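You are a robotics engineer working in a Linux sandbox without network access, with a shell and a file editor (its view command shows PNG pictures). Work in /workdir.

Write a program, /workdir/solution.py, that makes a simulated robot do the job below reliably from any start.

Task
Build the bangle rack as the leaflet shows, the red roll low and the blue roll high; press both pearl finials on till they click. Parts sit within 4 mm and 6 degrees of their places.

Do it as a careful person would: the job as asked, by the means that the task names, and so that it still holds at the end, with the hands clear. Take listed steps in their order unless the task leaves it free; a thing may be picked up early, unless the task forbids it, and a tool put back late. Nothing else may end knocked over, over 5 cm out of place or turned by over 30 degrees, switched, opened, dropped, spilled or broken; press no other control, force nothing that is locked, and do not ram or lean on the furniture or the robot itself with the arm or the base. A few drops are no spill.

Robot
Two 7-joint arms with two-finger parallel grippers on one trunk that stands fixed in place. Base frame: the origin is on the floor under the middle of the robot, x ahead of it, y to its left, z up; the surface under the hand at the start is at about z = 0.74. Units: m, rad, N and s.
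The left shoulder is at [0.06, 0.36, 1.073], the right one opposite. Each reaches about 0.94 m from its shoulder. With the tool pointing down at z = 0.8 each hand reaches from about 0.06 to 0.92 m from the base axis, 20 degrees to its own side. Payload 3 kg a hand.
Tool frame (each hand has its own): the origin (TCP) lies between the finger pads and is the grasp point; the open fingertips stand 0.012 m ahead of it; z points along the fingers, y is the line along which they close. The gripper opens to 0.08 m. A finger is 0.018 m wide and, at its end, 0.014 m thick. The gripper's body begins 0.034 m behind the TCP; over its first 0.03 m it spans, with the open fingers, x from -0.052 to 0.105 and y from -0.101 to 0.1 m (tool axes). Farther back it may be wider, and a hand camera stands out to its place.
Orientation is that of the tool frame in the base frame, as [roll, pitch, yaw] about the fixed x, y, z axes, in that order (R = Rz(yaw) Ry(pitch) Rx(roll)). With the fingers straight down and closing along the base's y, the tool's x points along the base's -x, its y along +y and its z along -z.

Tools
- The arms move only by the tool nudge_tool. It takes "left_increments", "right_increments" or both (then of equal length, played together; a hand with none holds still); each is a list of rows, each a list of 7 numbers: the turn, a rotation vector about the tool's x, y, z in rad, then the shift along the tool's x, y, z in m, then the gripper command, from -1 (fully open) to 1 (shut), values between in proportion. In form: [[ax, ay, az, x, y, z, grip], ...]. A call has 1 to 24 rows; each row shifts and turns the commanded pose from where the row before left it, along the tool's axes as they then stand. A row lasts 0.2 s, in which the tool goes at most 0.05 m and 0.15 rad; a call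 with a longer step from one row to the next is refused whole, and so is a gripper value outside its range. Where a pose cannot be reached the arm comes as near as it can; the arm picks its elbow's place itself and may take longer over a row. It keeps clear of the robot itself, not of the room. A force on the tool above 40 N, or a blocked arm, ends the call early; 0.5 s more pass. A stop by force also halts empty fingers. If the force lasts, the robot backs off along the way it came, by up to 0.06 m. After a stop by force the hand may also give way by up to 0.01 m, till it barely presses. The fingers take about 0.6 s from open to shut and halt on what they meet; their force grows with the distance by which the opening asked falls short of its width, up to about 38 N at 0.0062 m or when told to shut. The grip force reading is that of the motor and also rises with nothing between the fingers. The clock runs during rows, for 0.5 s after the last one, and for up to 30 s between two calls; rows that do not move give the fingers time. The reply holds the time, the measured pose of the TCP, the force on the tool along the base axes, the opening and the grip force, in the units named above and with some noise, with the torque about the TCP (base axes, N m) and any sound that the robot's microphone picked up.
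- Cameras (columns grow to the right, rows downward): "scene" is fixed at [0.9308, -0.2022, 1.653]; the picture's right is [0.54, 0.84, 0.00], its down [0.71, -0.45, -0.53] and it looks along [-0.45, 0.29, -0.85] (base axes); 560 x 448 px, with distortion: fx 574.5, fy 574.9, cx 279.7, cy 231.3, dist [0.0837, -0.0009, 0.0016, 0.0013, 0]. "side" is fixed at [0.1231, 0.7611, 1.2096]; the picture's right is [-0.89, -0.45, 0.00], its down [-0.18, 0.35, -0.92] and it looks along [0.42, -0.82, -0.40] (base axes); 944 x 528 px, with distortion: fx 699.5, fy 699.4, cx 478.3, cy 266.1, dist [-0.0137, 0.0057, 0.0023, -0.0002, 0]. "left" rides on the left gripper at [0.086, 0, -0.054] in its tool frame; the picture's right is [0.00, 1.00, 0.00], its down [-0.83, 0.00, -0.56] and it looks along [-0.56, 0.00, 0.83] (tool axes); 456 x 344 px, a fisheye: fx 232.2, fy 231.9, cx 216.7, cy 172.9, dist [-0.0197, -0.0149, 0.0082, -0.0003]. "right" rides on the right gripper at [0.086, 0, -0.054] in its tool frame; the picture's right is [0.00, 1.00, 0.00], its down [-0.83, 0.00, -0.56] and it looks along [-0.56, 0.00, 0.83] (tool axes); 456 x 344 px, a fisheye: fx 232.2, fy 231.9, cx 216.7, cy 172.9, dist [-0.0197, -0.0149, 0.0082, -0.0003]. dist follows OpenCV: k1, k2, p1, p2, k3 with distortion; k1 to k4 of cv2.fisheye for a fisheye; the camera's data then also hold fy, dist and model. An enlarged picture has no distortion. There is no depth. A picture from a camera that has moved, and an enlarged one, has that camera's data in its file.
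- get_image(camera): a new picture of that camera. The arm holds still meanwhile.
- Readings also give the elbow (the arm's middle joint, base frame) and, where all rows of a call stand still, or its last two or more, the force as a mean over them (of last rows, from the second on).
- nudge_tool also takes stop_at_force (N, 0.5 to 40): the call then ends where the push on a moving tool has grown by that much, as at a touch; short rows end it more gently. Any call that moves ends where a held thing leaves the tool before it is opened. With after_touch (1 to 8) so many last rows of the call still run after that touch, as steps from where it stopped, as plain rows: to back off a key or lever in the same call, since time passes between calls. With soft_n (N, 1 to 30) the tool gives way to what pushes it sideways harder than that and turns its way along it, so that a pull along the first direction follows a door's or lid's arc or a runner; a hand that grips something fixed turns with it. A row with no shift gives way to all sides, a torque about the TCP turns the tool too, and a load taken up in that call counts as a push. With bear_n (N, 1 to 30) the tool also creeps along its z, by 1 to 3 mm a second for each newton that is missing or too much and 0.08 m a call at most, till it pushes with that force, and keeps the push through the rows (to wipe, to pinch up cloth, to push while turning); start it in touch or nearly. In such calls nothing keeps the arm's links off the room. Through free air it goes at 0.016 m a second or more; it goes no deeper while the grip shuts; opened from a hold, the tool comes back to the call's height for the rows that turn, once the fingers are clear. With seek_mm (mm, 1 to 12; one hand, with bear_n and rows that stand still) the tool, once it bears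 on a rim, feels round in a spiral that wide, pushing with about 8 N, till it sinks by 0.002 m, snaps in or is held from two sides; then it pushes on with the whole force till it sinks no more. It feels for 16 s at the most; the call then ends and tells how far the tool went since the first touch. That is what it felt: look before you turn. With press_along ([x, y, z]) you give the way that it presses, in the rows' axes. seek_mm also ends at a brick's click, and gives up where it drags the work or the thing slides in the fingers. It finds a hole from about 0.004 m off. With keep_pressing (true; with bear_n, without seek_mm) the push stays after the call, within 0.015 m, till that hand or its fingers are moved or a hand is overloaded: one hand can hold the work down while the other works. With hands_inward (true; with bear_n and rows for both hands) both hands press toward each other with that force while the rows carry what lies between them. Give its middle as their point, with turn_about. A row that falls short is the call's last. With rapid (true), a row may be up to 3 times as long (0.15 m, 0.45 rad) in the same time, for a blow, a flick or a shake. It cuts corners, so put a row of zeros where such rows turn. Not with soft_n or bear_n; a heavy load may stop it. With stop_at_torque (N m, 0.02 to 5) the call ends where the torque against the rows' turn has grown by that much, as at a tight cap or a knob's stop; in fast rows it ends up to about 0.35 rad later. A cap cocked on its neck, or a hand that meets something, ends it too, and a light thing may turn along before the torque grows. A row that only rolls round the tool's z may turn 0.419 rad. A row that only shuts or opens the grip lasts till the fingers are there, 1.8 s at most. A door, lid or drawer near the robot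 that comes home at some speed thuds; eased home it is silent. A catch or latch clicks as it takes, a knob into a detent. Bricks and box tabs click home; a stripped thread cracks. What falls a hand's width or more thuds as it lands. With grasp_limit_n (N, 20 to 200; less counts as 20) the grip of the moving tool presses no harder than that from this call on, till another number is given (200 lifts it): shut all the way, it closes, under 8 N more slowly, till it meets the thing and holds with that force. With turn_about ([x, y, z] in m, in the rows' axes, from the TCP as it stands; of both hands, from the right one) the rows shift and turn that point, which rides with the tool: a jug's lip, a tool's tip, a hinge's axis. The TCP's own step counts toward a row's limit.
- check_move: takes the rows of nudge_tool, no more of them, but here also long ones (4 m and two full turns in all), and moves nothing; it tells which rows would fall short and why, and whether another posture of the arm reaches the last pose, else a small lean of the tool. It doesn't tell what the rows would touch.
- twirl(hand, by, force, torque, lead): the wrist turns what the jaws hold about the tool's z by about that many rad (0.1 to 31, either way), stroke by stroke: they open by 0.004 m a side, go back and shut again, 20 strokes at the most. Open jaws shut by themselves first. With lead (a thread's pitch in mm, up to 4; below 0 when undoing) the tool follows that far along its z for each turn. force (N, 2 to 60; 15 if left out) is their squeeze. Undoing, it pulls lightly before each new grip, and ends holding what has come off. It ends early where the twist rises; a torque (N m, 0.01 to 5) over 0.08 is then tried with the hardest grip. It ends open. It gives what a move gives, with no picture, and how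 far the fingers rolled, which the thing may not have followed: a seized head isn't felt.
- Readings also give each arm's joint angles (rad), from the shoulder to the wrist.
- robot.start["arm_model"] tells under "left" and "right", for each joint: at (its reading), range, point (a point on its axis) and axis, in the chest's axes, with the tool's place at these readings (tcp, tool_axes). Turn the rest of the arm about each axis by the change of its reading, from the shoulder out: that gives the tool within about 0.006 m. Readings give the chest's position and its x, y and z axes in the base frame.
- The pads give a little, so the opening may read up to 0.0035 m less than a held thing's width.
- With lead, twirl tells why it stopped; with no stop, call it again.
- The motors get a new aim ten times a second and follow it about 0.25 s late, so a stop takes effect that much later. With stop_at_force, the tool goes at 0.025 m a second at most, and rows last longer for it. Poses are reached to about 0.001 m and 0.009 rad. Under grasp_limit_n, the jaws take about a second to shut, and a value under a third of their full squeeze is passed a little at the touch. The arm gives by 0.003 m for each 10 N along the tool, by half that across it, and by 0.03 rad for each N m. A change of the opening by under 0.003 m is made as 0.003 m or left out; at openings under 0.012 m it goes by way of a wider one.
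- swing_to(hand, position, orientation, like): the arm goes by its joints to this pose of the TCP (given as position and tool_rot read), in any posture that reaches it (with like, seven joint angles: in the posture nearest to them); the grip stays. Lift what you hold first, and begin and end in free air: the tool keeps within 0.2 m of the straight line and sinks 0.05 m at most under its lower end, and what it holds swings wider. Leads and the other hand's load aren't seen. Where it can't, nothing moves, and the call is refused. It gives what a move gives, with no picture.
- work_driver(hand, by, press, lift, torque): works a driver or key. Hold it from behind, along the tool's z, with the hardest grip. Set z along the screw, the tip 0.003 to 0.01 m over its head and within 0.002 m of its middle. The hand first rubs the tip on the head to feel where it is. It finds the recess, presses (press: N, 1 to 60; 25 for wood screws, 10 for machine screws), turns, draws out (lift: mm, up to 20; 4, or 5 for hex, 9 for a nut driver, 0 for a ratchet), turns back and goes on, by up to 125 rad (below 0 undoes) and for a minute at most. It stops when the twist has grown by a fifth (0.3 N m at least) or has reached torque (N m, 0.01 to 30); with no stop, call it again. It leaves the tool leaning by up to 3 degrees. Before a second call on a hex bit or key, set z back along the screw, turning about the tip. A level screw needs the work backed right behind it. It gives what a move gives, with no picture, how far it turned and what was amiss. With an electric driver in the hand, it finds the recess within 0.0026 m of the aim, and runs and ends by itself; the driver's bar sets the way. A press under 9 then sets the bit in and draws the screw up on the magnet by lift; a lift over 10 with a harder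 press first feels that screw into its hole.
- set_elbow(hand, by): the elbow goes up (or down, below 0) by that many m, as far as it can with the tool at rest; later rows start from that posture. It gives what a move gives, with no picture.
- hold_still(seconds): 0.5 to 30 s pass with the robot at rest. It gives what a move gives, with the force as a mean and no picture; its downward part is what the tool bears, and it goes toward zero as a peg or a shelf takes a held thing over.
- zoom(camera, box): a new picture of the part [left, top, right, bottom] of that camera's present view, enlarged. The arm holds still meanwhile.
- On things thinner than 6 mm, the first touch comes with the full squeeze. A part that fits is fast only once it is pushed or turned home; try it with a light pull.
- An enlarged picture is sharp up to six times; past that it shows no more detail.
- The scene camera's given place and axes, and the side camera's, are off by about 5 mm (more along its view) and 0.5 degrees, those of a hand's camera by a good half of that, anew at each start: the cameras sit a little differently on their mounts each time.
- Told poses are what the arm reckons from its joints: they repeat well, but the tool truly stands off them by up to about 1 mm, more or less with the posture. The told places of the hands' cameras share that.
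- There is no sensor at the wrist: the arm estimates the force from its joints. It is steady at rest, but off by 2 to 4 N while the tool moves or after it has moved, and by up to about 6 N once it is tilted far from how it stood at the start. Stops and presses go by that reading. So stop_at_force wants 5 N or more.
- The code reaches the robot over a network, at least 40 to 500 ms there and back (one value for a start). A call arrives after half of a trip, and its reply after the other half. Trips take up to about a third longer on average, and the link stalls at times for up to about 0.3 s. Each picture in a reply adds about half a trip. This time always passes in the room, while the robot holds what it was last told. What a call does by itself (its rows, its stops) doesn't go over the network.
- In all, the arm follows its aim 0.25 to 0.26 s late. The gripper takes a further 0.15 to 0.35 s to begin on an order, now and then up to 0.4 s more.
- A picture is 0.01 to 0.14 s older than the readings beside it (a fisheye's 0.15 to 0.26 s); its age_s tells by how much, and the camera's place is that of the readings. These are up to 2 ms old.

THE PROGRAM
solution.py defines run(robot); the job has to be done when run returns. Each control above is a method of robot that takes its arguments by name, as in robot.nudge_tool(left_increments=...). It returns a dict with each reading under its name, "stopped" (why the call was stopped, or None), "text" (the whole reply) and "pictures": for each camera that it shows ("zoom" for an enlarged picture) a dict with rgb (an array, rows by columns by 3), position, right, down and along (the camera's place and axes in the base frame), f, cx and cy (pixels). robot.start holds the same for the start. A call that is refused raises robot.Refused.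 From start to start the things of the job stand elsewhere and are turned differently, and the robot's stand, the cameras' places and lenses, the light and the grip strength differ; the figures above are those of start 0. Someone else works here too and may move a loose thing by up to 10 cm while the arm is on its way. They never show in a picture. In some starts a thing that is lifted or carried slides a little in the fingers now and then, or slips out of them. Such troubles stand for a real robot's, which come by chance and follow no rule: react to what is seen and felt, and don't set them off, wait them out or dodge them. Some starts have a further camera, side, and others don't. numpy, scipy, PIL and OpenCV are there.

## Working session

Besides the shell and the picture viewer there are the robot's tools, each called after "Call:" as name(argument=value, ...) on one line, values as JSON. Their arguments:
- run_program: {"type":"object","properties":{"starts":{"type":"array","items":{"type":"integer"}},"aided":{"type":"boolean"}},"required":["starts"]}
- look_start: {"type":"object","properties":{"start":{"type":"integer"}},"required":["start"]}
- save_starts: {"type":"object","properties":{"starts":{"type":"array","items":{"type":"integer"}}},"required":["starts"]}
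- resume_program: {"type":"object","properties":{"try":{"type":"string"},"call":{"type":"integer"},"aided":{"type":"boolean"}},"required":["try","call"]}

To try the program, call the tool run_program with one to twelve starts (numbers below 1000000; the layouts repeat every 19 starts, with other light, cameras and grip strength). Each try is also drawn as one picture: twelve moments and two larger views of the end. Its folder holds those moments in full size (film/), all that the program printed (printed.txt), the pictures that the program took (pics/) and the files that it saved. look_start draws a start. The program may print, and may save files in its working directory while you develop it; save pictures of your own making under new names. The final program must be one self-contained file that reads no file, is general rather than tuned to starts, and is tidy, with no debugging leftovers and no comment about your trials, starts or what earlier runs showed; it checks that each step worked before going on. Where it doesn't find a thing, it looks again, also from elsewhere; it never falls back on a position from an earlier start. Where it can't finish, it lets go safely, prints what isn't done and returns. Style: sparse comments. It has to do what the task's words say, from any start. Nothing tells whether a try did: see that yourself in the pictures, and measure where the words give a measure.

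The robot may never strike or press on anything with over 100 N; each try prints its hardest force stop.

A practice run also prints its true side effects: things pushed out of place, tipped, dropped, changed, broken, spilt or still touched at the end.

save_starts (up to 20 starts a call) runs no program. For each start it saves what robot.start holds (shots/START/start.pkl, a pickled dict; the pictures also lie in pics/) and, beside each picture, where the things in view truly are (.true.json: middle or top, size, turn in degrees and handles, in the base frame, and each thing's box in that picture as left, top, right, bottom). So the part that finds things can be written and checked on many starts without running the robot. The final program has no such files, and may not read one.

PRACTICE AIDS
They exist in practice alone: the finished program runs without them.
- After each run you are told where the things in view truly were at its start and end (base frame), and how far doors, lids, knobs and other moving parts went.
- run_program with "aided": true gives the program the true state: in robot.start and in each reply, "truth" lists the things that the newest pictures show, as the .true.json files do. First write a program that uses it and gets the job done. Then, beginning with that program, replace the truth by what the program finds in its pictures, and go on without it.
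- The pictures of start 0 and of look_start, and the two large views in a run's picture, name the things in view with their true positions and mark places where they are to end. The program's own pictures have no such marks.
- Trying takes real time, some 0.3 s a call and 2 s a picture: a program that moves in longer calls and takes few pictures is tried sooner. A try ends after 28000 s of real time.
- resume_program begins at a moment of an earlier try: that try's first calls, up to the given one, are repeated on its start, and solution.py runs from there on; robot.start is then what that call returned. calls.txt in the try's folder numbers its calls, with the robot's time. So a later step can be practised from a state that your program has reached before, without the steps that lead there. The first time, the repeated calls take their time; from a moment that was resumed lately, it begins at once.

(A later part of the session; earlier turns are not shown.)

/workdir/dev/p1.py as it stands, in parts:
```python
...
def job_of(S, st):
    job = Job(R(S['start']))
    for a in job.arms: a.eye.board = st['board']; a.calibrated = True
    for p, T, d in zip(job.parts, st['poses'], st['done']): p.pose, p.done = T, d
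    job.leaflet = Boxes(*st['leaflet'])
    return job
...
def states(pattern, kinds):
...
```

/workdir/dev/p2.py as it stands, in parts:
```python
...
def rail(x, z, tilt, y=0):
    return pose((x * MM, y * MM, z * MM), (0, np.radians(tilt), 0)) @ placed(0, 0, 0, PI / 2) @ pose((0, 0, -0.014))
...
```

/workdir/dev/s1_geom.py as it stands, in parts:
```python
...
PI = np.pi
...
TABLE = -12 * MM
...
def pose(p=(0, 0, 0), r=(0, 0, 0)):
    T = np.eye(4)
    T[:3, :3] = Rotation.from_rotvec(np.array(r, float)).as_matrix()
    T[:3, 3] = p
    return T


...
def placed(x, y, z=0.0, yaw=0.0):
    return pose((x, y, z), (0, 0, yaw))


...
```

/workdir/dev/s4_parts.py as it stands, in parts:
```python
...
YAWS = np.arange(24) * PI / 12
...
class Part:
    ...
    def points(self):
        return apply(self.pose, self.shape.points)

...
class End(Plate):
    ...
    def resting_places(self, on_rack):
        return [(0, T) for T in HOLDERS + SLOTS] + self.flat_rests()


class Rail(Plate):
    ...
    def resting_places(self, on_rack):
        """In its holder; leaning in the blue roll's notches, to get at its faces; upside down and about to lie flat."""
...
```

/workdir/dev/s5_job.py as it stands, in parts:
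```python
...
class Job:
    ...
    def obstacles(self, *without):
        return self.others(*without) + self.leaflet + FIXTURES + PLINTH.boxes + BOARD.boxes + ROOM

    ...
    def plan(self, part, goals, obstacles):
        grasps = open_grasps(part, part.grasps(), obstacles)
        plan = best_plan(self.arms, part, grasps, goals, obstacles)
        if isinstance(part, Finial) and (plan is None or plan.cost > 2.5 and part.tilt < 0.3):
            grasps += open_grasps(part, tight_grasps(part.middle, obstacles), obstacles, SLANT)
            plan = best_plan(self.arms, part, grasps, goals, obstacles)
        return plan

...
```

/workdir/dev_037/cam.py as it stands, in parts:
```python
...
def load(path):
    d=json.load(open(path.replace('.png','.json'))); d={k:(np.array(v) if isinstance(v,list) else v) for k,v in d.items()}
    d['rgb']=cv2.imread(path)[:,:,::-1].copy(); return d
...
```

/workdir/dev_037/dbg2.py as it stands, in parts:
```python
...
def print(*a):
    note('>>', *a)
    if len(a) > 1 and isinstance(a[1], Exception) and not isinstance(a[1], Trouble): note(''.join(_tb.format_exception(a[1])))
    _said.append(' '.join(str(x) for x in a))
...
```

```bash
cd /workdir; for s in 40013 2009 2021 2016 2008 2023; do echo == $s; grep -E "FORCED|>>|take tie|sweep|study . * tie|study True tie|stopped|spot .* tie|heard" runs/044_start$s/notes.txt | grep -v TOUCH | cut -c1-170 | awk '/study/{l=$0;next}{if(l)print l; l=""; print}' | head -42; done
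```

```text
== 40013
#65 t90 spot True tie rail L16 sh 0.78 est [-110.3   -0.7   13.5] err [-0.3 -0.7 -0.5] yaw -90.0 tilt 0 cpu6.8
#190 t295 study True tie rail L41 sh 0.93 est [-110.2   -0.1   14.7] err [-0.2 -0.1  0.7] yaw -90.0 tilt 0 off 141.3
#190 take tie rail right c0.70 hand [-110.2  -12.1   16.7    1.6    0.    -0. ] w0.020 to [0. 0.] t0
>> trouble: FORCED DROP tie rail f0.70 at [  0. -11. 164.]
#217 t330 spot True tie rail L46 sh 0.93 est [-69.8  -1.1  35.8] err [ 0.2 -1.1 -0.2] yaw -90.0 tilt 0 cpu3.9
#226 t344 study True tie rail L48 sh 0.93 est [-69.2  -0.3  36.9] err [ 0.8 -0.3  0.9] yaw -90.0 tilt 0 off 95.9
#226 take tie rail left c1.16 hand [-69.2  34.7  38.9  -1.6   0.   -0. ] w0.020 to [0. 0.] t0
>> trouble: FORCED DROP tie rail f0.25 at [-69.  35. 165.]
#254 t382 spot True tie rail L53 sh 0.47 est [-67.4  -1.5  39.5] err [ 0.6 -1.5  3.5] yaw -89.0 tilt 0 cpu6.0
#262 t397 study True tie rail L55 sh 0.92 est [-68.2  -0.2  37.1] err [-0.2 -0.2  1.1] yaw -89.0 tilt 0 off 96.1
#262 take tie rail right c1.08 hand [-67.7 -35.2  39.2   1.6  -0.    0. ] w0.020 to [0. 0.] t0
>> trouble: FORCED DROP tie rail f0.26 at [-68. -35. 164.]
#288 t428 spot True tie rail L60 sh 0.45 est [-66.7  -1.7  39. ] err [ 1.3 -2.7  3. ] yaw -89.0 tilt 0 cpu6.4
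#296 t445 study True tie rail L62 sh 0.92 est [-67.9   0.3  36.9] err [ 0.1 -0.7  0.9] yaw -89.0 tilt 0 off 96.0
#296 take tie rail right c1.07 hand [-67.4 -34.7  39.    1.6  -0.    0. ] w0.020 to [0. 0.] t0
   #309 nudge_tool ['heard: thud']
>> trouble: FORCED DROP tie rail f0.47 at [-22. -35. 163.]
#322 t475 spot True tie rail L67 sh 0.55 est [-68.1  -1.2  38.4] err [-1.1 -2.2  2.4] yaw -90.0 tilt 0 cpu6.1
#330 t495 study True tie rail L69 sh 0.94 est [-67.2   1.4  36.9] err [-0.2  0.4  0.9] yaw -90.0 tilt 0 off 94.8 cpu5.5
#330 take tie rail right c1.06 hand [-67.1 -33.6  39.    1.6  -0.    0. ] w0.020 to [0. 0.] t0
>> trouble: FORCED DROP tie rail f0.47 at [-22. -35. 162.]
#356 t525 spot True tie rail L74 sh 0.50 est [-67.2  -1.9  37.7] err [-0.2 -2.9  1.7] yaw -90.0 tilt 0 cpu5.5
#364 t544 study True tie rail L76 sh 0.93 est [-67.1   0.5  36.8] err [-0.1 -0.5  0.8] yaw -90.0 tilt 0 off 95.0 cpu5.4
#364 take tie rail right c1.06 hand [-66.9 -34.5  38.9   1.6  -0.    0. ] w0.020 to [0. 0.] t0
#396 t587 study True tie rail L83 sh 0.97 est [  0.2   0.1 103.7] err [0.2 0.1 0.7] yaw -90.0 tilt 0 off 0.7
>> not done: red roll, blue roll, finial, finial
== 2009
#65 t107 spot True tie rail L16 sh 0.83 est [-110.4   -0.3   13.5] err [-0.4 -0.3 -0.5] yaw -90.0 tilt 0 cpu2.8
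#185 t336 study True tie rail L40 sh 0.91 est [-109.7   -0.2   14.4] err [ 0.3 -0.2  0.4] yaw -90.0 tilt 0 off 141.2
#185 take tie rail left c0.63 hand [-109.7   11.8   16.5   -1.6    0.     0. ] w0.020 to [0. 0.] t0
>> trouble: FORCED DROP tie rail f0.94 at [  0.  12. 153.]
#214 t383 spot True tie rail L45 sh 0.49 est [-26.7   3.8 103.6] err [-0.7 -0.2 -0.4] yaw -88.0 tilt 5 cpu5.9
#223 t408 study True tie rail L48 sh 0.92 est [-26.5   3.8 104.5] err [-0.5 -0.2  0.5] yaw -88.0 tilt 5 off 30.3 cpu3.9
#223 take tie rail left c0.52 hand [-26.9  15.9 105.4  -1.5  -0.   -0.1] w0.020 to [0. 0.] t0
>> trouble: FORCED DROP tie rail f0.84 at [ -0.  11. 154.]
#250 t452 spot True tie rail L53 sh 0.56 est [ -8.   -2.3 132.1] err [-0.  -2.3 15.1] yaw -89.0 tilt 0 cpu6.2
#256 t472 study True tie rail L55 sh 0.88 est [ -8.2  -0.1 117.8] err [-0.2 -0.1  0.8] yaw -89.0 tilt 0 off 17.5 cpu3.7
#256 take tie rail right c0.51 hand [ -8.1 -12.1 119.8   1.6  -0.    0. ] w0.020 to [0. 0.] t0
>> trouble: FORCED DROP tie rail f0.64 at [ -0. -11. 153.]
#283 t518 spot True tie rail L60 sh 0.53 est [ -8.2  -0.8 130.5] err [-0.2 -0.8 13.5] yaw -89.0 tilt 0 cpu6.5
#289 t538 study True tie rail L62 sh 0.88 est [ -8.2  -0.3 117.8] err [-0.2 -0.3  0.8] yaw -89.0 tilt 0 off 17.3 cpu3.5
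#289 take tie rail left c0.51 hand [ -8.3  11.7 119.8  -1.6   0.   -0. ] w0.020 to [0. 0.] t0
>> trouble: FORCED DROP tie rail f0.32 at [  0.  11. 154.]
#316 t582 spot True tie rail L67 sh 0.43 est [ -7.8  -0.6 117.2] err [ 0.2 -0.6  0.2] yaw -89.0 tilt 0 cpu6.1
#322 t604 study True tie rail L69 sh 0.88 est [ -7.5  -0.5 117.7] err [ 0.5 -0.5  0.7] yaw -89.0 tilt 0 off 17.1 cpu5.1
#322 take tie rail left c0.51 hand [ -7.7  11.5 119.7  -1.6   0.    0. ] w0.020 to [0. 0.] t0
>> trouble: FORCED DROP tie rail f0.29 at [ -0.  11. 155.]
#349 t649 spot True tie rail L74 sh 0.53 est [ -7.2  -0.8 117.4] err [-0.2 -0.8  0.4] yaw -89.0 tilt 0 cpu5.8
#355 t670 study True tie rail L76 sh 0.88 est [ -7.4  -0.6 117.5] err [-0.4 -0.6  0.5] yaw -89.0 tilt 0 off 16.8 cpu5.3
#355 take tie rail right c0.51 hand [ -7.2 -12.6 119.5   1.6  -0.    0. ] w0.020 to [0. 0.] t0
#386 t720 study True tie rail L83 sh 0.95 est [  0.3   0.6 103.5] err [ 0.3 -0.4  0.5] yaw -90.0 tilt 0 off 1.0
>> not done: red roll, blue roll, finial, finial
== 2021
#65 t93 spot True tie rail L16 sh 0.85 est [-111.4   -0.2   13.7] err [-1.4 -0.2 -0.3] yaw -90.0 tilt 0 cpu3.0
#186 t296 study True tie rail L40 sh 0.86 est [-110.1    0.2   14.8] err [-0.1  0.2  0.8] yaw -90.0 tilt 0 off 141.1
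#186 take tie rail right c0.71 hand [-110.1  -11.8   16.8    1.6   -0.     0. ] w0.020 to [0. 0.] t0
>> trouble: FORCED DROP tie rail f0.15 at [-111.  -12.  146.]
#212 t331 spot True tie rail L45 sh 0.85 est [-109.8   -5.    16.5] err [ 0.2 -1.   2.5] yaw -90.0 tilt 0 cpu1.7
#226 t355 study True tie rail L48 sh 0.82 est [-109.6   -3.5   14.6] err [0.4 0.5 0.6] yaw -90.0 tilt 0 off 141.0 cpu1.8
#226 take tie rail left c0.81 hand [-109.6    8.5   16.6   -1.6    0.     0. ] w0.020 to [0. 0.] t0
>> trouble: FORCED DROP tie rail f0.95 at [  1.  11. 157.]
#257 t400 spot True tie rail L53 sh 0.73 est [  5.5  -4.4 120.3] err [ -0.5 -25.4   1.3] yaw -90.0 tilt 90 cpu6.3
#263 t415 study True tie rail L55 sh 0.86 est [  5.4  21.  120. ] err [-0.6  0.   1. ] yaw -90.0 tilt 90 off 40.0
#263 take tie rail right c5.22 hand [  5.4  21.1 126.6   1.6   0.    0.4] w0.044 to [ 40. -12.] t20
#291 t457 study True tie rail L61 sh 0.84 est [ 45.2 -12.  135.8] err [ 0.2  0.  -0.2] yaw -90.0 tilt 25 off 61.7
#291 take tie rail left c0.61 hand [ 46.    0.  137.6  -1.6  -0.4  -0. ] w0.020 to [0. 0.] t0
>> trouble: FORCED DROP tie rail f0.96 at [  0.  11. 151.]
#319 t495 spot True tie rail L66 sh 0.97 est [  1.4  -0.8 114.8] err [-0.6 -0.8  0.8] yaw -90.0 tilt 42 cpu4.3
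#325 t510 study True tie rail L68 sh 0.86 est [  1.5  -0.1 114. ] err [-0.5 -0.1 -0. ] yaw -90.0 tilt 42 off 18.8
#325 take tie rail right c0.61 hand [  0.1 -12.  115.5   1.6  -0.7   0. ] w0.020 to [0. 0.] t0
>> trouble: FORCED DROP tie rail f0.40 at [  0. -12. 162.]
#351 t547 spot True tie rail L73 sh 0.95 est [ 10.3  -0.6 120. ] err [-0.7 -0.6  3. ] yaw -89.0 tilt 0 cpu3.9
#357 t560 study True tie rail L75 sh 0.91 est [ 10.7   0.1 117.4] err [-0.3  0.1  0.4] yaw -89.0 tilt 0 off 19.0
#357 take tie rail right c0.51 hand [ 10.9 -11.9 119.4   1.6  -0.    0. ] w0.020 to [0. 0.] t0
>> trouble: FORCED DROP tie rail f0.84 at [ -0. -12. 153.]
#384 t599 spot True tie rail L80 sh 0.92 est [ -0.   -0.8 104.2] err [-0.  -0.8  1.2] yaw -90.0 tilt 0 cpu1.7
#396 t622 study True tie rail L84 sh 0.98 est [  0.8   0.8 103.5] err [0.8 0.8 0.5] yaw -90.0 tilt 0 off 1.3 cpu2.3
>> not done: red roll, blue roll, finial, finial
== 2016
#65 t91 spot True tie rail L16 sh 0.79 est [-111.2   -0.4   13.5] err [-1.2 -0.4 -0.5] yaw -90.0 tilt 0 cpu3.3
#192 t288 study True tie rail L42 sh 0.85 est [-110.2    0.1   14.3] err [-0.2  0.1  0.3] yaw -90.0 tilt 0 off 141.6
#192 take tie rail left c0.74 hand [-110.2   12.1   16.3   -1.6   -0.     0. ] w0.020 to [0. 0.] t0
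>> trouble: FORCED DROP tie rail f0.80 at [  0.  12. 152.]
#221 t328 spot True tie rail L47 sh 0.93 est [-30.6   0.9  95.1] err [-0.6  0.9 -1.9] yaw -90.0 tilt 0 cpu4.0
#227 t341 study True tie rail L49 sh 0.91 est [-30.2   0.5  97.8] err [-0.2  0.5  0.8] yaw -90.0 tilt 0 off 31.0
#227 take tie rail left c0.51 hand [-30.3  12.5  99.8  -1.6   0.   -0. ] w0.020 to [0. 0.] t0
>> trouble: FORCED DROP tie rail f0.18 at [-16.  12. 164.]
#254 t378 spot True tie rail L54 sh 0.46 est [-30.9   0.1  95.4] err [ 0.1  0.1 -1.6] yaw -90.0 tilt 0 cpu6.2
#260 t398 study True tie rail L56 sh 0.89 est [-30.4   0.   97.6] err [0.6 0.  0.6] yaw -90.0 tilt 0 off 31.3 cpu5.5
#260 take tie rail right c0.51 hand [-30.5 -12.   99.6   1.6  -0.   -0. ] w0.020 to [0. 0.] t0
>> trouble: FORCED DROP tie rail f0.15 at [-15. -12. 163.]
#285 t429 spot True tie rail L61 sh 0.47 est [-30.8  -0.6  98.1] err [ 0.2 -0.6  1.1] yaw -90.0 tilt 0 cpu6.4
#291 t446 study True tie rail L63 sh 0.90 est [-30.9  -0.2  97.4] err [ 0.1 -0.2  0.4] yaw -90.0 tilt 0 off 31.9 cpu3.4
#291 take tie rail right c0.51 hand [-31.  -12.2  99.4   1.6  -0.   -0. ] w0.020 to [0. 0.] t0
>> trouble: FORCED DROP tie rail f0.64 at [ -0. -13. 154.]
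#316 t477 spot True tie rail L68 sh 0.91 est [-31.    0.2  96.9] err [-0.   0.2 -0.1] yaw -90.0 tilt 0 cpu4.0
#322 t491 study True tie rail L70 sh 0.92 est [-30.8   0.2  97.4] err [0.2 0.2 0.4] yaw -90.0 tilt 0 off 32.0
#322 take tie rail left c0.51 hand [-30.7  12.2  99.4  -1.6   0.    0. ] w0.020 to [0. 0.] t0
>> trouble: FORCED DROP tie rail f0.30 at [-15.  12. 164.]
#349 t528 spot True tie rail L75 sh 0.45 est [-30.7  -0.9  97.1] err [-0.7 -0.9  0.1] yaw -90.0 tilt 0 cpu6.2
#355 t548 study True tie rail L77 sh 0.90 est [-30.5  -0.6  97.8] err [-0.5 -0.6  0.8] yaw -90.0 tilt 0 off 31.8 cpu5.2
#355 take tie rail right c0.51 hand [-30.6 -12.6  99.8   1.6  -0.   -0. ] w0.020 to [0. 0.] t0
#386 t589 study True tie rail L84 sh 0.96 est [  1.    0.4 103.6] err [-0.   0.4  0.6] yaw -90.0 tilt 0 off 1.6
>> not done: red roll, blue roll, finial, finial
== 2008
#65 t89 spot True tie rail L16 sh 0.78 est [-110.8   -0.8   12.2] err [-0.8 -0.8 -1.8] yaw -90.0 tilt 0 cpu3.0
#206 t300 study True tie rail L44 sh 0.93 est [-109.9   -0.3   14.8] err [ 0.1 -0.3  0.8] yaw -90.0 tilt 0 off 141.3
#206 take tie rail left c0.61 hand [-110.    11.7   16.8   -1.6    0.    -0. ] w0.020 to [0. 0.] t0
   #221 nudge_tool ['heard: thud']
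>> trouble: FORCED DROP tie rail f0.43 at [-66.  12. 164.]
#235 t340 spot True tie rail L49 sh 0.97 est [-111.2   -0.5   13.8] err [-2.2 -1.5 -0.2] yaw -90.0 tilt 0 cpu1.7
#243 t356 study True tie rail L51 sh 0.85 est [-109.5    0.5   14.6] err [-0.5 -0.5  0.6] yaw -90.0 tilt 0 off 140.9 cpu3.6
#243 take tie rail left c0.61 hand [-109.5   12.5   16.6   -1.6    0.    -0. ] w0.020 to [0. 0.] t0
   #258 nudge_tool ['heard: thud']
>> trouble: FORCED DROP tie rail f0.43 at [-66.  13. 164.]
#272 t396 spot True tie rail L56 sh 0.70 est [-123.9   -2.5    9.6] err [ 0.1 -1.5 -1.4] yaw -90.0 tilt 133 cpu6.2
#281 t416 study True tie rail L58 sh 0.85 est [-124.2   -1.5   11.7] err [-0.2 -0.5  0.7] yaw -90.0 tilt 133 off 178.6 cpu3.2
#281 take tie rail right c12.81 hand [-127.2   -1.4   24.     1.6    0.3    0. ] w0.040 to [ -30. -380.] t163
#318 t474 study True tie rail L65 sh 0.82 est [ -22.1 -380.    -9.5] err [-1.1 -0.   0.5] yaw -90.0 tilt 90 off 402.9 cpu6.3
#318 take tie rail right c8.56 hand [ -22.2 -380.     3.     1.6   -0.    -0.2] w0.044 to [ -23. -368.] t90
#351 t521 study True tie rail L71 sh 0.83 est [ -30.2 -379.9   -9.6] err [-1.2  0.1  0.4] yaw -30.0 tilt 90 off 472.3
#351 take tie rail right c8.48 hand [ -30.2 -379.8    1.1   -0.5   -0.     0. ] w0.044 to [ -53. -458.] t90
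#384 t568 study True tie rail L77 sh 0.86 est [ -58.9 -469.8   -9.7] err [-0.9  0.2  0.3] yaw -30.0 tilt 90 off 564.0
#384 take tie rail right c8.39 hand [ -58.9 -469.9    1.    -0.5    0.     0. ] w0.044 to [ 127. -458.] t90
#414 t610 study True tie rail L83 sh 0.82 est [ 120.4 -470.2   -9.3] err [-0.6 -0.2  0.7] yaw -30.0 tilt 90 off 545.5
#414 take tie rail right c8.25 hand [ 120.4 -470.2    1.4   -0.5   -0.     0. ] w0.044 to [  80. -366.] t90
#445 t651 study True tie rail L89 sh 0.82 est [  80.5 -379.5   -9.9] err [-0.5  0.5  0.1] yaw 0.0 tilt 90 off 505.2 cpu2.0
#445 take tie rail right c9.12 hand [ 167.5 -379.1    3.     0.    -0.     0.4] w0.044 to [40. 12.] t20
>> trouble: the right hand does not reach its aim
#464 t678 study True tie rail L92 sh 0.84 est [  80.4 -379.4  -10. ] err [-0.6  0.6  0. ] yaw 0.0 tilt 90 off 505.2
#464 take tie rail right c10.24 hand [  80.4 -379.3    0.7    0.    -0.     0. ] w0.044 to [  80. -366.] t90
#497 t726 study True tie rail L98 sh 0.84 est [  79.5 -379.4   -9.8] err [-0.5  0.6  0.2] yaw 0.0 tilt 90 off 505.3 cpu2.1
#497 take tie rail right c10.27 hand [  79.6 -379.3    0.9    0.    -0.     0. ] w0.044 to [ 120. -456.] t90
#530 t774 study True tie rail L104 sh 0.85 est [ 119.5 -470.    -9.2] err [-0.5  0.   0.8] yaw 0.0 tilt 90 off 593.4 cpu2.1
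#530 take tie rail right c10.37 hand [ 119.5 -470.     1.5    0.     0.     0. ] w0.044 to [ -60. -456.] t90
#561 t818 study True tie rail L110 sh 0.86 est [ -60.  -470.    -8.9] err [-1.   1.   1.1] yaw 0.0 tilt 90 off 593.8
#561 take tie rail right c8.62 hand [  27.  -470.2    4.1    0.     0.     0.4] w0.044 to [40. 12.] t20
#591 t868 study True tie rail L116 sh 0.45 est [ 45.2  10.9 135.8] err [ 0.2 -0.1  0.8] yaw 90.0 tilt 30 off 62.6 cpu5.5
#591 take tie rail right c0.63 hand [ 46.2  -1.1 137.5   1.6   0.5   0. ] w0.020 to [0. 0.] t0
>> trouble: FORCED DROP tie rail f0.95 at [ -0. -12. 152.]
#618 t909 spot True tie rail L121 sh 0.93 est [ -0.1   0.1 100.9] err [-0.1 -0.9 -2.1] yaw 90.0 tilt 0 cpu1.8
#624 t920 study True tie rail L123 sh 0.97 est [ -0.3   0.2 103.5] err [-0.3 -0.8  0.5] yaw 90.0 tilt 0 off 0.8
>> not done: red roll, blue roll, finial, finial
== 2023
#65 t90 spot True tie rail L16 sh 0.69 est [-110.1   -0.4   14.1] err [-0.1 -0.4  0.1] yaw -90.0 tilt 0 cpu3.3
#186 t278 study True tie rail L40 sh 0.92 est [-109.3   -0.6   14.8] err [ 0.7 -0.6  0.8] yaw -90.0 tilt 0 off 140.7
#186 take tie rail left c0.76 hand [-109.3   11.4   16.8   -1.6    0.     0. ] w0.020 to [0. 0.] t0
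>> trouble: FORCED DROP tie rail f0.39 at [-87.  13. 163.]
#214 t316 spot True tie rail L45 sh 0.71 est [-148.1   -1.6   -4.5] err [-0.1 -1.6 -1.5] yaw -90.0 tilt 122 cpu5.6
#223 t336 study True tie rail L47 sh 0.85 est [-147.9   -1.3   -1.7] err [ 0.1 -1.3  1.3] yaw -90.0 tilt 122 off 205.1 cpu2.9
#237 t366 sweep True tie rail L48 sh 0.94 est [-177.2   -0.1   -1.7] err [-23.2  -0.1   8.3] yaw -90.0 tilt 90
#251 t393 study True tie rail L51 sh 0.84 est [-153.8   -1.5   -8.7] err [ 0.2 -1.5  1.3] yaw -90.0 tilt 90 off 210.5 cpu5.6
#266 t427 sweep True tie rail L52 sh 0.96 est [-178.3   41.6   -8.7] err [-24.3  41.6   1.3] yaw -90.0 tilt 90
#279 t449 study True tie rail L55 sh 0.88 est [-154.    -1.    -8.7] err [ 0.  -1.   1.3] yaw -90.0 tilt 90 off 210.4 cpu5.6
#291 t478 sweep True tie rail L56 sh 0.92 est [-178.1   42.2   -8.7] err [-24.1  42.2   1.3] yaw -90.0 tilt 90
#311 t518 study True tie rail L60 sh 0.85 est [-153.8   -1.4   -9.3] err [ 0.2 -1.4  0.7] yaw -90.0 tilt 90 off 210.8 cpu11.0
#326 t550 sweep True tie rail L61 sh 0.95 est [-179.    42.5   -9.3] err [-25.   42.5   0.7] yaw -90.0 tilt 90
#346 t588 study True tie rail L65 sh 0.85 est [-153.9   -1.6   -9.3] err [ 0.1 -1.6  0.7] yaw -90.0 tilt 90 off 210.9 cpu9.7
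#360 t618 sweep True tie rail L66 sh 0.97 est [-179.4   40.7   -9.3] err [-25.4  40.7   0.7] yaw -90.0 tilt 90
#373 t642 study True tie rail L69 sh 0.88 est [-153.8   -1.4   -9.1] err [ 0.2 -1.4  0.9] yaw -90.0 tilt 90 off 210.4 cpu6.6
#373 t642 sweep False tie rail L69 sh 0.88 est [-153.8   -1.4   -9.1] err [ 0.2 -1.4  0.9] yaw -90.0 tilt 90
#381 t654 study True tie rail L71 sh 0.85 est [-154.    -1.3   -9. ] err [-0.  -1.3  1. ] yaw -90.0 tilt 90 off 210.7
>> trouble: there is no room to take the tie rail
#394 t672 study True tie rail L74 sh 0.85 est [-153.9   -1.1   -9.4] err [ 0.1 -1.1  0.6] yaw -90.0 tilt 90 off 210.9
#394 t672 sweep False tie rail L74 sh 0.85 est [-153.9   -1.1   -9.4] err [ 0.1 -1.1  0.6] yaw -90.0 tilt 90
#404 t687 study True tie rail L76 sh 0.85 est [-154.    -1.5   -9. ] err [-0.  -1.5  1. ] yaw -90.0 tilt 90 off 210.7
>> trouble: there is no room to take the tie rail
#417 t705 study True tie rail L79 sh 0.85 est [-154.1   -1.1   -8.7] err [-0.1 -1.1  1.3] yaw -90.0 tilt 90 off 210.6
#417 t705 sweep False tie rail L79 sh 0.85 est [-154.1   -1.1   -8.7] err [-0.1 -1.1  1.3] yaw -90.0 tilt 90
#427 t721 study True tie rail L81 sh 0.84 est [-153.8   -1.3   -9.4] err [ 0.2 -1.3  0.6] yaw -90.0 tilt 90 off 210.8
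>> trouble: there is no room to take the tie rail
#440 t739 study True tie rail L84 sh 0.82 est [-154.1   -1.2   -9.3] err [-0.1 -1.2  0.7] yaw -90.0 tilt 90 off 210.9
#440 t739 sweep False tie rail L84 sh 0.82 est [-154.1   -1.2   -9.3] err [-0.1 -1.2  0.7] yaw -90.0 tilt 90
#450 t754 study True tie rail L86 sh 0.85 est [-154.1   -1.4   -9.1] err [-0.1 -1.4  0.9] yaw -90.0 tilt 90 off 210.9
>> trouble: there is no room to take the tie rail
#463 t772 study True tie rail L89 sh 0.84 est [-154.2   -1.2   -9.1] err [-0.2 -1.2  0.9] yaw -90.0 tilt 90 off 211.0
#463 t772 sweep False tie rail L89 sh 0.84 est [-154.2   -1.2   -9.1] err [-0.2 -1.2  0.9] yaw -90.0 tilt 90
#473 t788 study True tie rail L91 sh 0.84 est [-154.1   -1.4   -9. ] err [-0.1 -1.4  1. ] yaw -90.0 tilt 90 off 210.7
>> trouble: there is no room to take the tie rail
>> stopped: gave up after 6 tries
>> not done: tie rail, red roll, blue roll, finial, finial
```

```bash
cd /workdir/dev; cat > p4.py <<'EOF'
from p1 import *
from multiprocessing import Pool
def one(a):
    run,k,spot=a
    S = pickle.load(open(f'/workdir/runs/{run}/states.pkl', 'rb')); st = [s for s in S['states'] if s['k']==2][0]
    out=[]
    for face in (1,-1):
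        row=''
        for yaw in YAWS[::2]:
            job = job_of(S, st); p = job.parts[k]
            for o in job.parts[3:]: o.pose=None
            if k<2: job.rail.pose=None; job.parts[1-k].pose=job.parts[1-k].homes[0]; job.parts[1-k].done=False; p.done=False
            T=placed(*spot,TABLE+p.thickness/2,yaw*np.sign(spot[1]))@pose(r=(0, PI / 2, 0)) @ placed(0, 0, 0, face * PI / 2) @ pose(-p.shape.points.mean(0))
            p.pose=T
            goals=[(c,G) for c,G in job.resting_places(p) if G[2,2]>0.9]
            q=job.plan(p,goals,job.obstacles(p))
            row+='   -  ' if q is None else '%s%4.1f '%(q.arm.name[0],q.cost)
        out.append('%s %s k%d %s f%2d %s'%(run[-5:],np.round(st['board'][:2,3],2),k,spot,face,row))
    return '\n'.join(out)
with Pool(2) as P:
    for o in P.imap(one,[(r,int(sys.argv[1]),s) for r in ('044_start2008','044_start2021','044_start2009') for s in ((-0.03,0.38),(0.08,0.38),(-0.03,-0.38),(0.08,-0.38))]): print(o,flush=True)
EOF
python3 p4.py 2
```

```text
t2008 [ 0.59 -0.06] k2 (-0.03, 0.38) f 1 l 6.4 l 6.4 l 6.4 l 6.5 l 6.5 l 6.7 l 7.1 l 7.4 l 7.7 l 7.6 l 7.0 l 6.4 
t2008 [ 0.59 -0.06] k2 (-0.03, 0.38) f-1 l 6.4 l 6.4 l 6.4 l 6.5 l 6.5 l 6.7 l 7.1 l 7.4 l 7.7 l 7.6 l 7.0 l 6.4 
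t2008 [ 0.59 -0.06] k2 (0.08, 0.38) f 1 l 6.4 l 6.4 l 6.4 l 6.5 l 6.5 l 6.7 l 7.1 l 7.3 l 7.6 l 7.2 l 6.6 l 6.4 
t2008 [ 0.59 -0.06] k2 (0.08, 0.38) f-1 l 6.4 l 6.4 l 6.4 l 6.5 l 6.5 l 6.7 l 7.1 l 7.3 l 7.6 l 7.2 l 6.6 l 6.4 
t2008 [ 0.59 -0.06] k2 (-0.03, -0.38) f 1 r 8.5    -  r 8.5 r 8.6 r 8.7 r 8.7 r 9.0 r 9.2 r10.1    -  r 9.5    -  
t2008 [ 0.59 -0.06] k2 (-0.03, -0.38) f-1 r 8.5    -  r 8.5 r 8.6 r 8.7 r 8.7 r 9.0 r 9.2 r10.1    -  r 9.5    -  
t2008 [ 0.59 -0.06] k2 (0.08, -0.38) f 1 r 8.5    -  r 8.5 r 8.8 r 8.7 r 8.7 r 9.0 r 9.3 r 9.6 r 9.8 r 9.3    -  
t2008 [ 0.59 -0.06] k2 (0.08, -0.38) f-1 r 8.5    -  r 8.5 r 8.8 r 8.7 r 8.7 r 9.0 r 9.3 r 9.6 r 9.8 r 9.3    -  
t2021 [0.49 0.04] k2 (-0.03, 0.38) f 1 l 6.3 l 6.3 l 6.3 l 6.4 l 6.4 l 6.5 l 6.9 l 7.1    -     -     -     -  
t2021 [0.49 0.04] k2 (-0.03, 0.38) f-1 l 6.3 l 6.3 l 6.3 l 6.4 l 6.4 l 6.5 l 6.9 l 7.1    -     -     -     -  
t2021 [0.49 0.04] k2 (0.08, 0.38) f 1 l 6.3 l 6.3 l 6.3 l 6.4 l 6.4 l 6.5 l 6.9 l 7.1 l10.2 l 7.6 l 7.2 l 6.4 
t2021 [0.49 0.04] k2 (0.08, 0.38) f-1 l 6.3 l 6.3 l 6.3 l 6.4 l 6.4 l 6.5 l 6.9 l 7.1 l10.2 l 7.6 l 7.2 l 6.4 
t2021 [0.49 0.04] k2 (-0.03, -0.38) f 1 r 6.3 r 6.4 r 6.4 r 6.5 r 6.5 r 6.7 r 7.1 r 7.7 r 8.1 r 8.1 r 7.3 r 6.4 
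t2021 [0.49 0.04] k2 (-0.03, -0.38) f-1 r 6.3 r 6.4 r 6.4 r 6.5 r 6.5 r 6.7 r 7.1 r 7.7 r 8.1 r 8.1 r 7.3 r 6.4 
t2021 [0.49 0.04] k2 (0.08, -0.38) f 1 r 6.3 r 6.4 r 6.4 r 6.4 r 6.5 r 6.7 r 7.1 r 7.4 r 7.7 r 7.6 r 7.1 r 6.4 
t2021 [0.49 0.04] k2 (0.08, -0.38) f-1 r 6.3 r 6.4 r 6.4 r 6.4 r 6.5 r 6.7 r 7.1 r 7.4 r 7.7 r 7.6 r 7.1 r 6.4 
t2009 [ 0.54 -0.06] k2 (-0.03, 0.38) f 1 l 6.4 l 6.4 l 6.5 l 6.5 l 6.6 l 6.8 l 7.2 l 7.5 l 8.1 l 7.9 l 7.2 l 6.5 
t2009 [ 0.54 -0.06] k2 (-0.03, 0.38) f-1 l 6.4 l 6.4 l 6.5 l 6.5 l 6.6 l 6.8 l 7.2 l 7.5 l 8.1 l 7.9 l 7.2 l 6.5 
t2009 [ 0.54 -0.06] k2 (0.08, 0.38) f 1 l 6.4 l 6.4 l 6.5 l 6.5 l 6.6 l 6.8 l 7.2 l 7.5 l 7.8 l 7.5 l 6.7 l 6.4 
t2009 [ 0.54 -0.06] k2 (0.08, 0.38) f-1 l 6.4 l 6.4 l 6.5 l 6.5 l 6.6 l 6.8 l 7.2 l 7.5 l 7.8 l 7.5 l 6.7 l 6.4 
t2009 [ 0.54 -0.06] k2 (-0.03, -0.38) f 1 r 8.3    -  r 8.4 r 8.4 r 8.5 r 8.6 r 8.8 r 9.1    -     -     -     -  
t2009 [ 0.54 -0.06] k2 (-0.03, -0.38) f-1 r 8.3    -  r 8.4 r 8.4 r 8.5 r 8.6 r 8.8 r 9.1    -     -     -     -  
t2009 [ 0.54 -0.06] k2 (0.08, -0.38) f 1 r 8.3    -  r 8.4 r 8.4 r 8.5 r 8.6 r 8.8 r 9.1 r 9.5 r 9.7 r 9.2    -  
t2009 [ 0.54 -0.06] k2 (0.08, -0.38) f-1 r 8.3    -  r 8.4 r 8.4 r 8.5 r 8.6 r 8.8 r 9.1 r 9.5 r 9.7 r 9.2    -  
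```

```bash
cd /workdir/dev; sed -i "s/job.parts\[1-k\].pose=job.parts\[1-k\].homes\[0\]; job.parts\[1-k\].done=False;/job.parts[0].pose=job.parts[0].goals[0] if k else None; job.parts[1].pose=job.parts[1].homes[0]; job.parts[1].done=False;/" p4.py; python3 p4.py 1 | head -16; sed -n '/#445 take/,/#464/p' ../runs/044_start2008/notes.txt | cut -c1-250
```

```text
t2008 [ 0.59 -0.06] k1 (-0.03, 0.38) f 1 l 4.1 l 4.1 l 4.2 l 4.6 l 5.1 l 5.3 l 4.9    -  l 6.5 l 4.1 l 4.1 l 4.0 
t2008 [ 0.59 -0.06] k1 (-0.03, 0.38) f-1 l 4.1 l 4.1 l 4.3 l 4.6 l 4.8 l 5.3 l 5.0 l 4.5 l 4.1 l 4.1 l 6.5    -  
t2008 [ 0.59 -0.06] k1 (0.08, 0.38) f 1 l 4.1 l 4.2 l 4.2 l 4.6 l 4.9 l 5.1 l 4.7    -  l 6.5 l 4.1 l 4.0 l 4.1 
t2008 [ 0.59 -0.06] k1 (0.08, 0.38) f-1 l 4.2 l 4.2 l 4.2 l 4.6 l 4.8 l 5.1 l 4.8 l 4.4 l 4.1 l 4.1 l 6.5    -  
t2008 [ 0.59 -0.06] k1 (-0.03, -0.38) f 1 r 4.1 r 4.1 r 4.3 r 4.6 r 5.0 r 5.2 r 5.2 r 4.8 r 4.4 r 4.1 r 6.5    -  
t2008 [ 0.59 -0.06] k1 (-0.03, -0.38) f-1 r 4.1 r 4.1 r 4.4 r 4.5 r 4.8 r 5.2 r 5.1    -  r 6.5 r 4.1 r 4.1 r 4.0 
t2008 [ 0.59 -0.06] k1 (0.08, -0.38) f 1 r 4.1 r 4.3 r 4.2 r 4.6 r 4.9 r 5.0 r 4.9 r 4.6 r 4.1 r 4.1 r 6.5    -  
t2008 [ 0.59 -0.06] k1 (0.08, -0.38) f-1 r 4.3 r 4.2 r 4.4 r 4.6 r 4.8 r 5.0 r 4.9    -  r 6.5 r 4.1 r 4.0 r 4.1 
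t2021 [0.49 0.04] k1 (-0.03, 0.38) f 1 l 4.1 l 4.1 l 4.2 l 4.4 l 4.7 l 5.5 l 5.3    -  l 7.0 l 4.1 l 4.1 l 4.0 
t2021 [0.49 0.04] k1 (-0.03, 0.38) f-1 l 4.1 l 4.1 l 4.2 l 4.5 l 4.7 l 5.4 l 5.3 l 5.0 l 4.8 l 4.1 l 6.5    -  
t2021 [0.49 0.04] k1 (0.08, 0.38) f 1 l 4.0 l 4.1 l 4.1 l 4.5 l 4.7 l 5.3 l 5.0    -  l 6.5 l 4.2 l 4.1 l 4.1 
t2021 [0.49 0.04] k1 (0.08, 0.38) f-1 l 4.0 l 4.1 l 4.1 l 4.5 l 4.7 l 5.2 l 5.1 l 4.7 l 4.2 l 4.1 l 6.5    -  
t2021 [0.49 0.04] k1 (-0.03, -0.38) f 1 r 4.1 r 4.1 r 4.3 r 4.7 r 5.2    -     -     -  r 4.4 r 4.1 r 6.5    -  
t2021 [0.49 0.04] k1 (-0.03, -0.38) f-1 r 4.1 r 4.1 r 4.4 r 4.7 r 5.5 r 5.4 r 5.1    -  r 6.5 r 4.1 r 4.1 r 4.0 
t2021 [0.49 0.04] k1 (0.08, -0.38) f 1 r 4.0 r 4.1 r 4.3 r 4.7 r 5.1    -  r 5.3 r 4.8 r 4.1 r 4.1 r 6.5    -  
t2021 [0.49 0.04] k1 (0.08, -0.38) f-1 r 4.0 r 4.1 r 4.4 r 4.7 r 4.9 r 5.3 r 4.9    -  r 6.5 r 4.1 r 4.0 r 4.0 
#445 take tie rail right c9.12 hand [ 167.5 -379.1    3.     0.    -0.     0.4] w0.044 to [40. 12.] t20
   #447 nudge_tool ['right hand out of reach, approached as far as the arm can: row 16 (row 16: the arm is stretched; short by 0.005 m and 0.105 rad)']
   #449 nudge_tool ['right hand out of reach, approached as far as the arm can: row 1 (row 1: the arm is stretched; short by 0.005 m and 0.087 rad)']
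   #451 nudge_tool ['right hand out of reach, approached as far as the arm can: row 1 (row 1: the arm is stretched; short by 0.005 m and 0.087 rad)']
>> trouble: the right hand does not reach its aim
#452 t662 recover 
#455 follow_board L90 sh 0.95 moved [ 0. -0.  0.] [-0. -0. -0.]
#464 t678 study True tie rail L92 sh 0.84 est [  80.4 -379.4  -10. ] err [-0.6  0.6  0. ] yaw 0.0 tilt 90 off 505.2Traceback (most recent call last):
  File "/workdir/dev/p4.py", line 21, in <module>
    for o in P.imap(one,[(r,int(sys.argv[1]),s) for r in ('044_start2008','044_start2021','044_start2009') for s in ((-0.03,0.38),(0.08,0.38),(-0.03,-0.38),(0.08,-0.38))]): print(o,flush=True)
                                                                                                                                                                             ~~~~~^^^^^^^^^^^^^^
BrokenPipeError: [Errno 32] Broken pipe
Exception ignored on flushing sys.stdout:
BrokenPipeError: [Errno 32] Broken pipe
```

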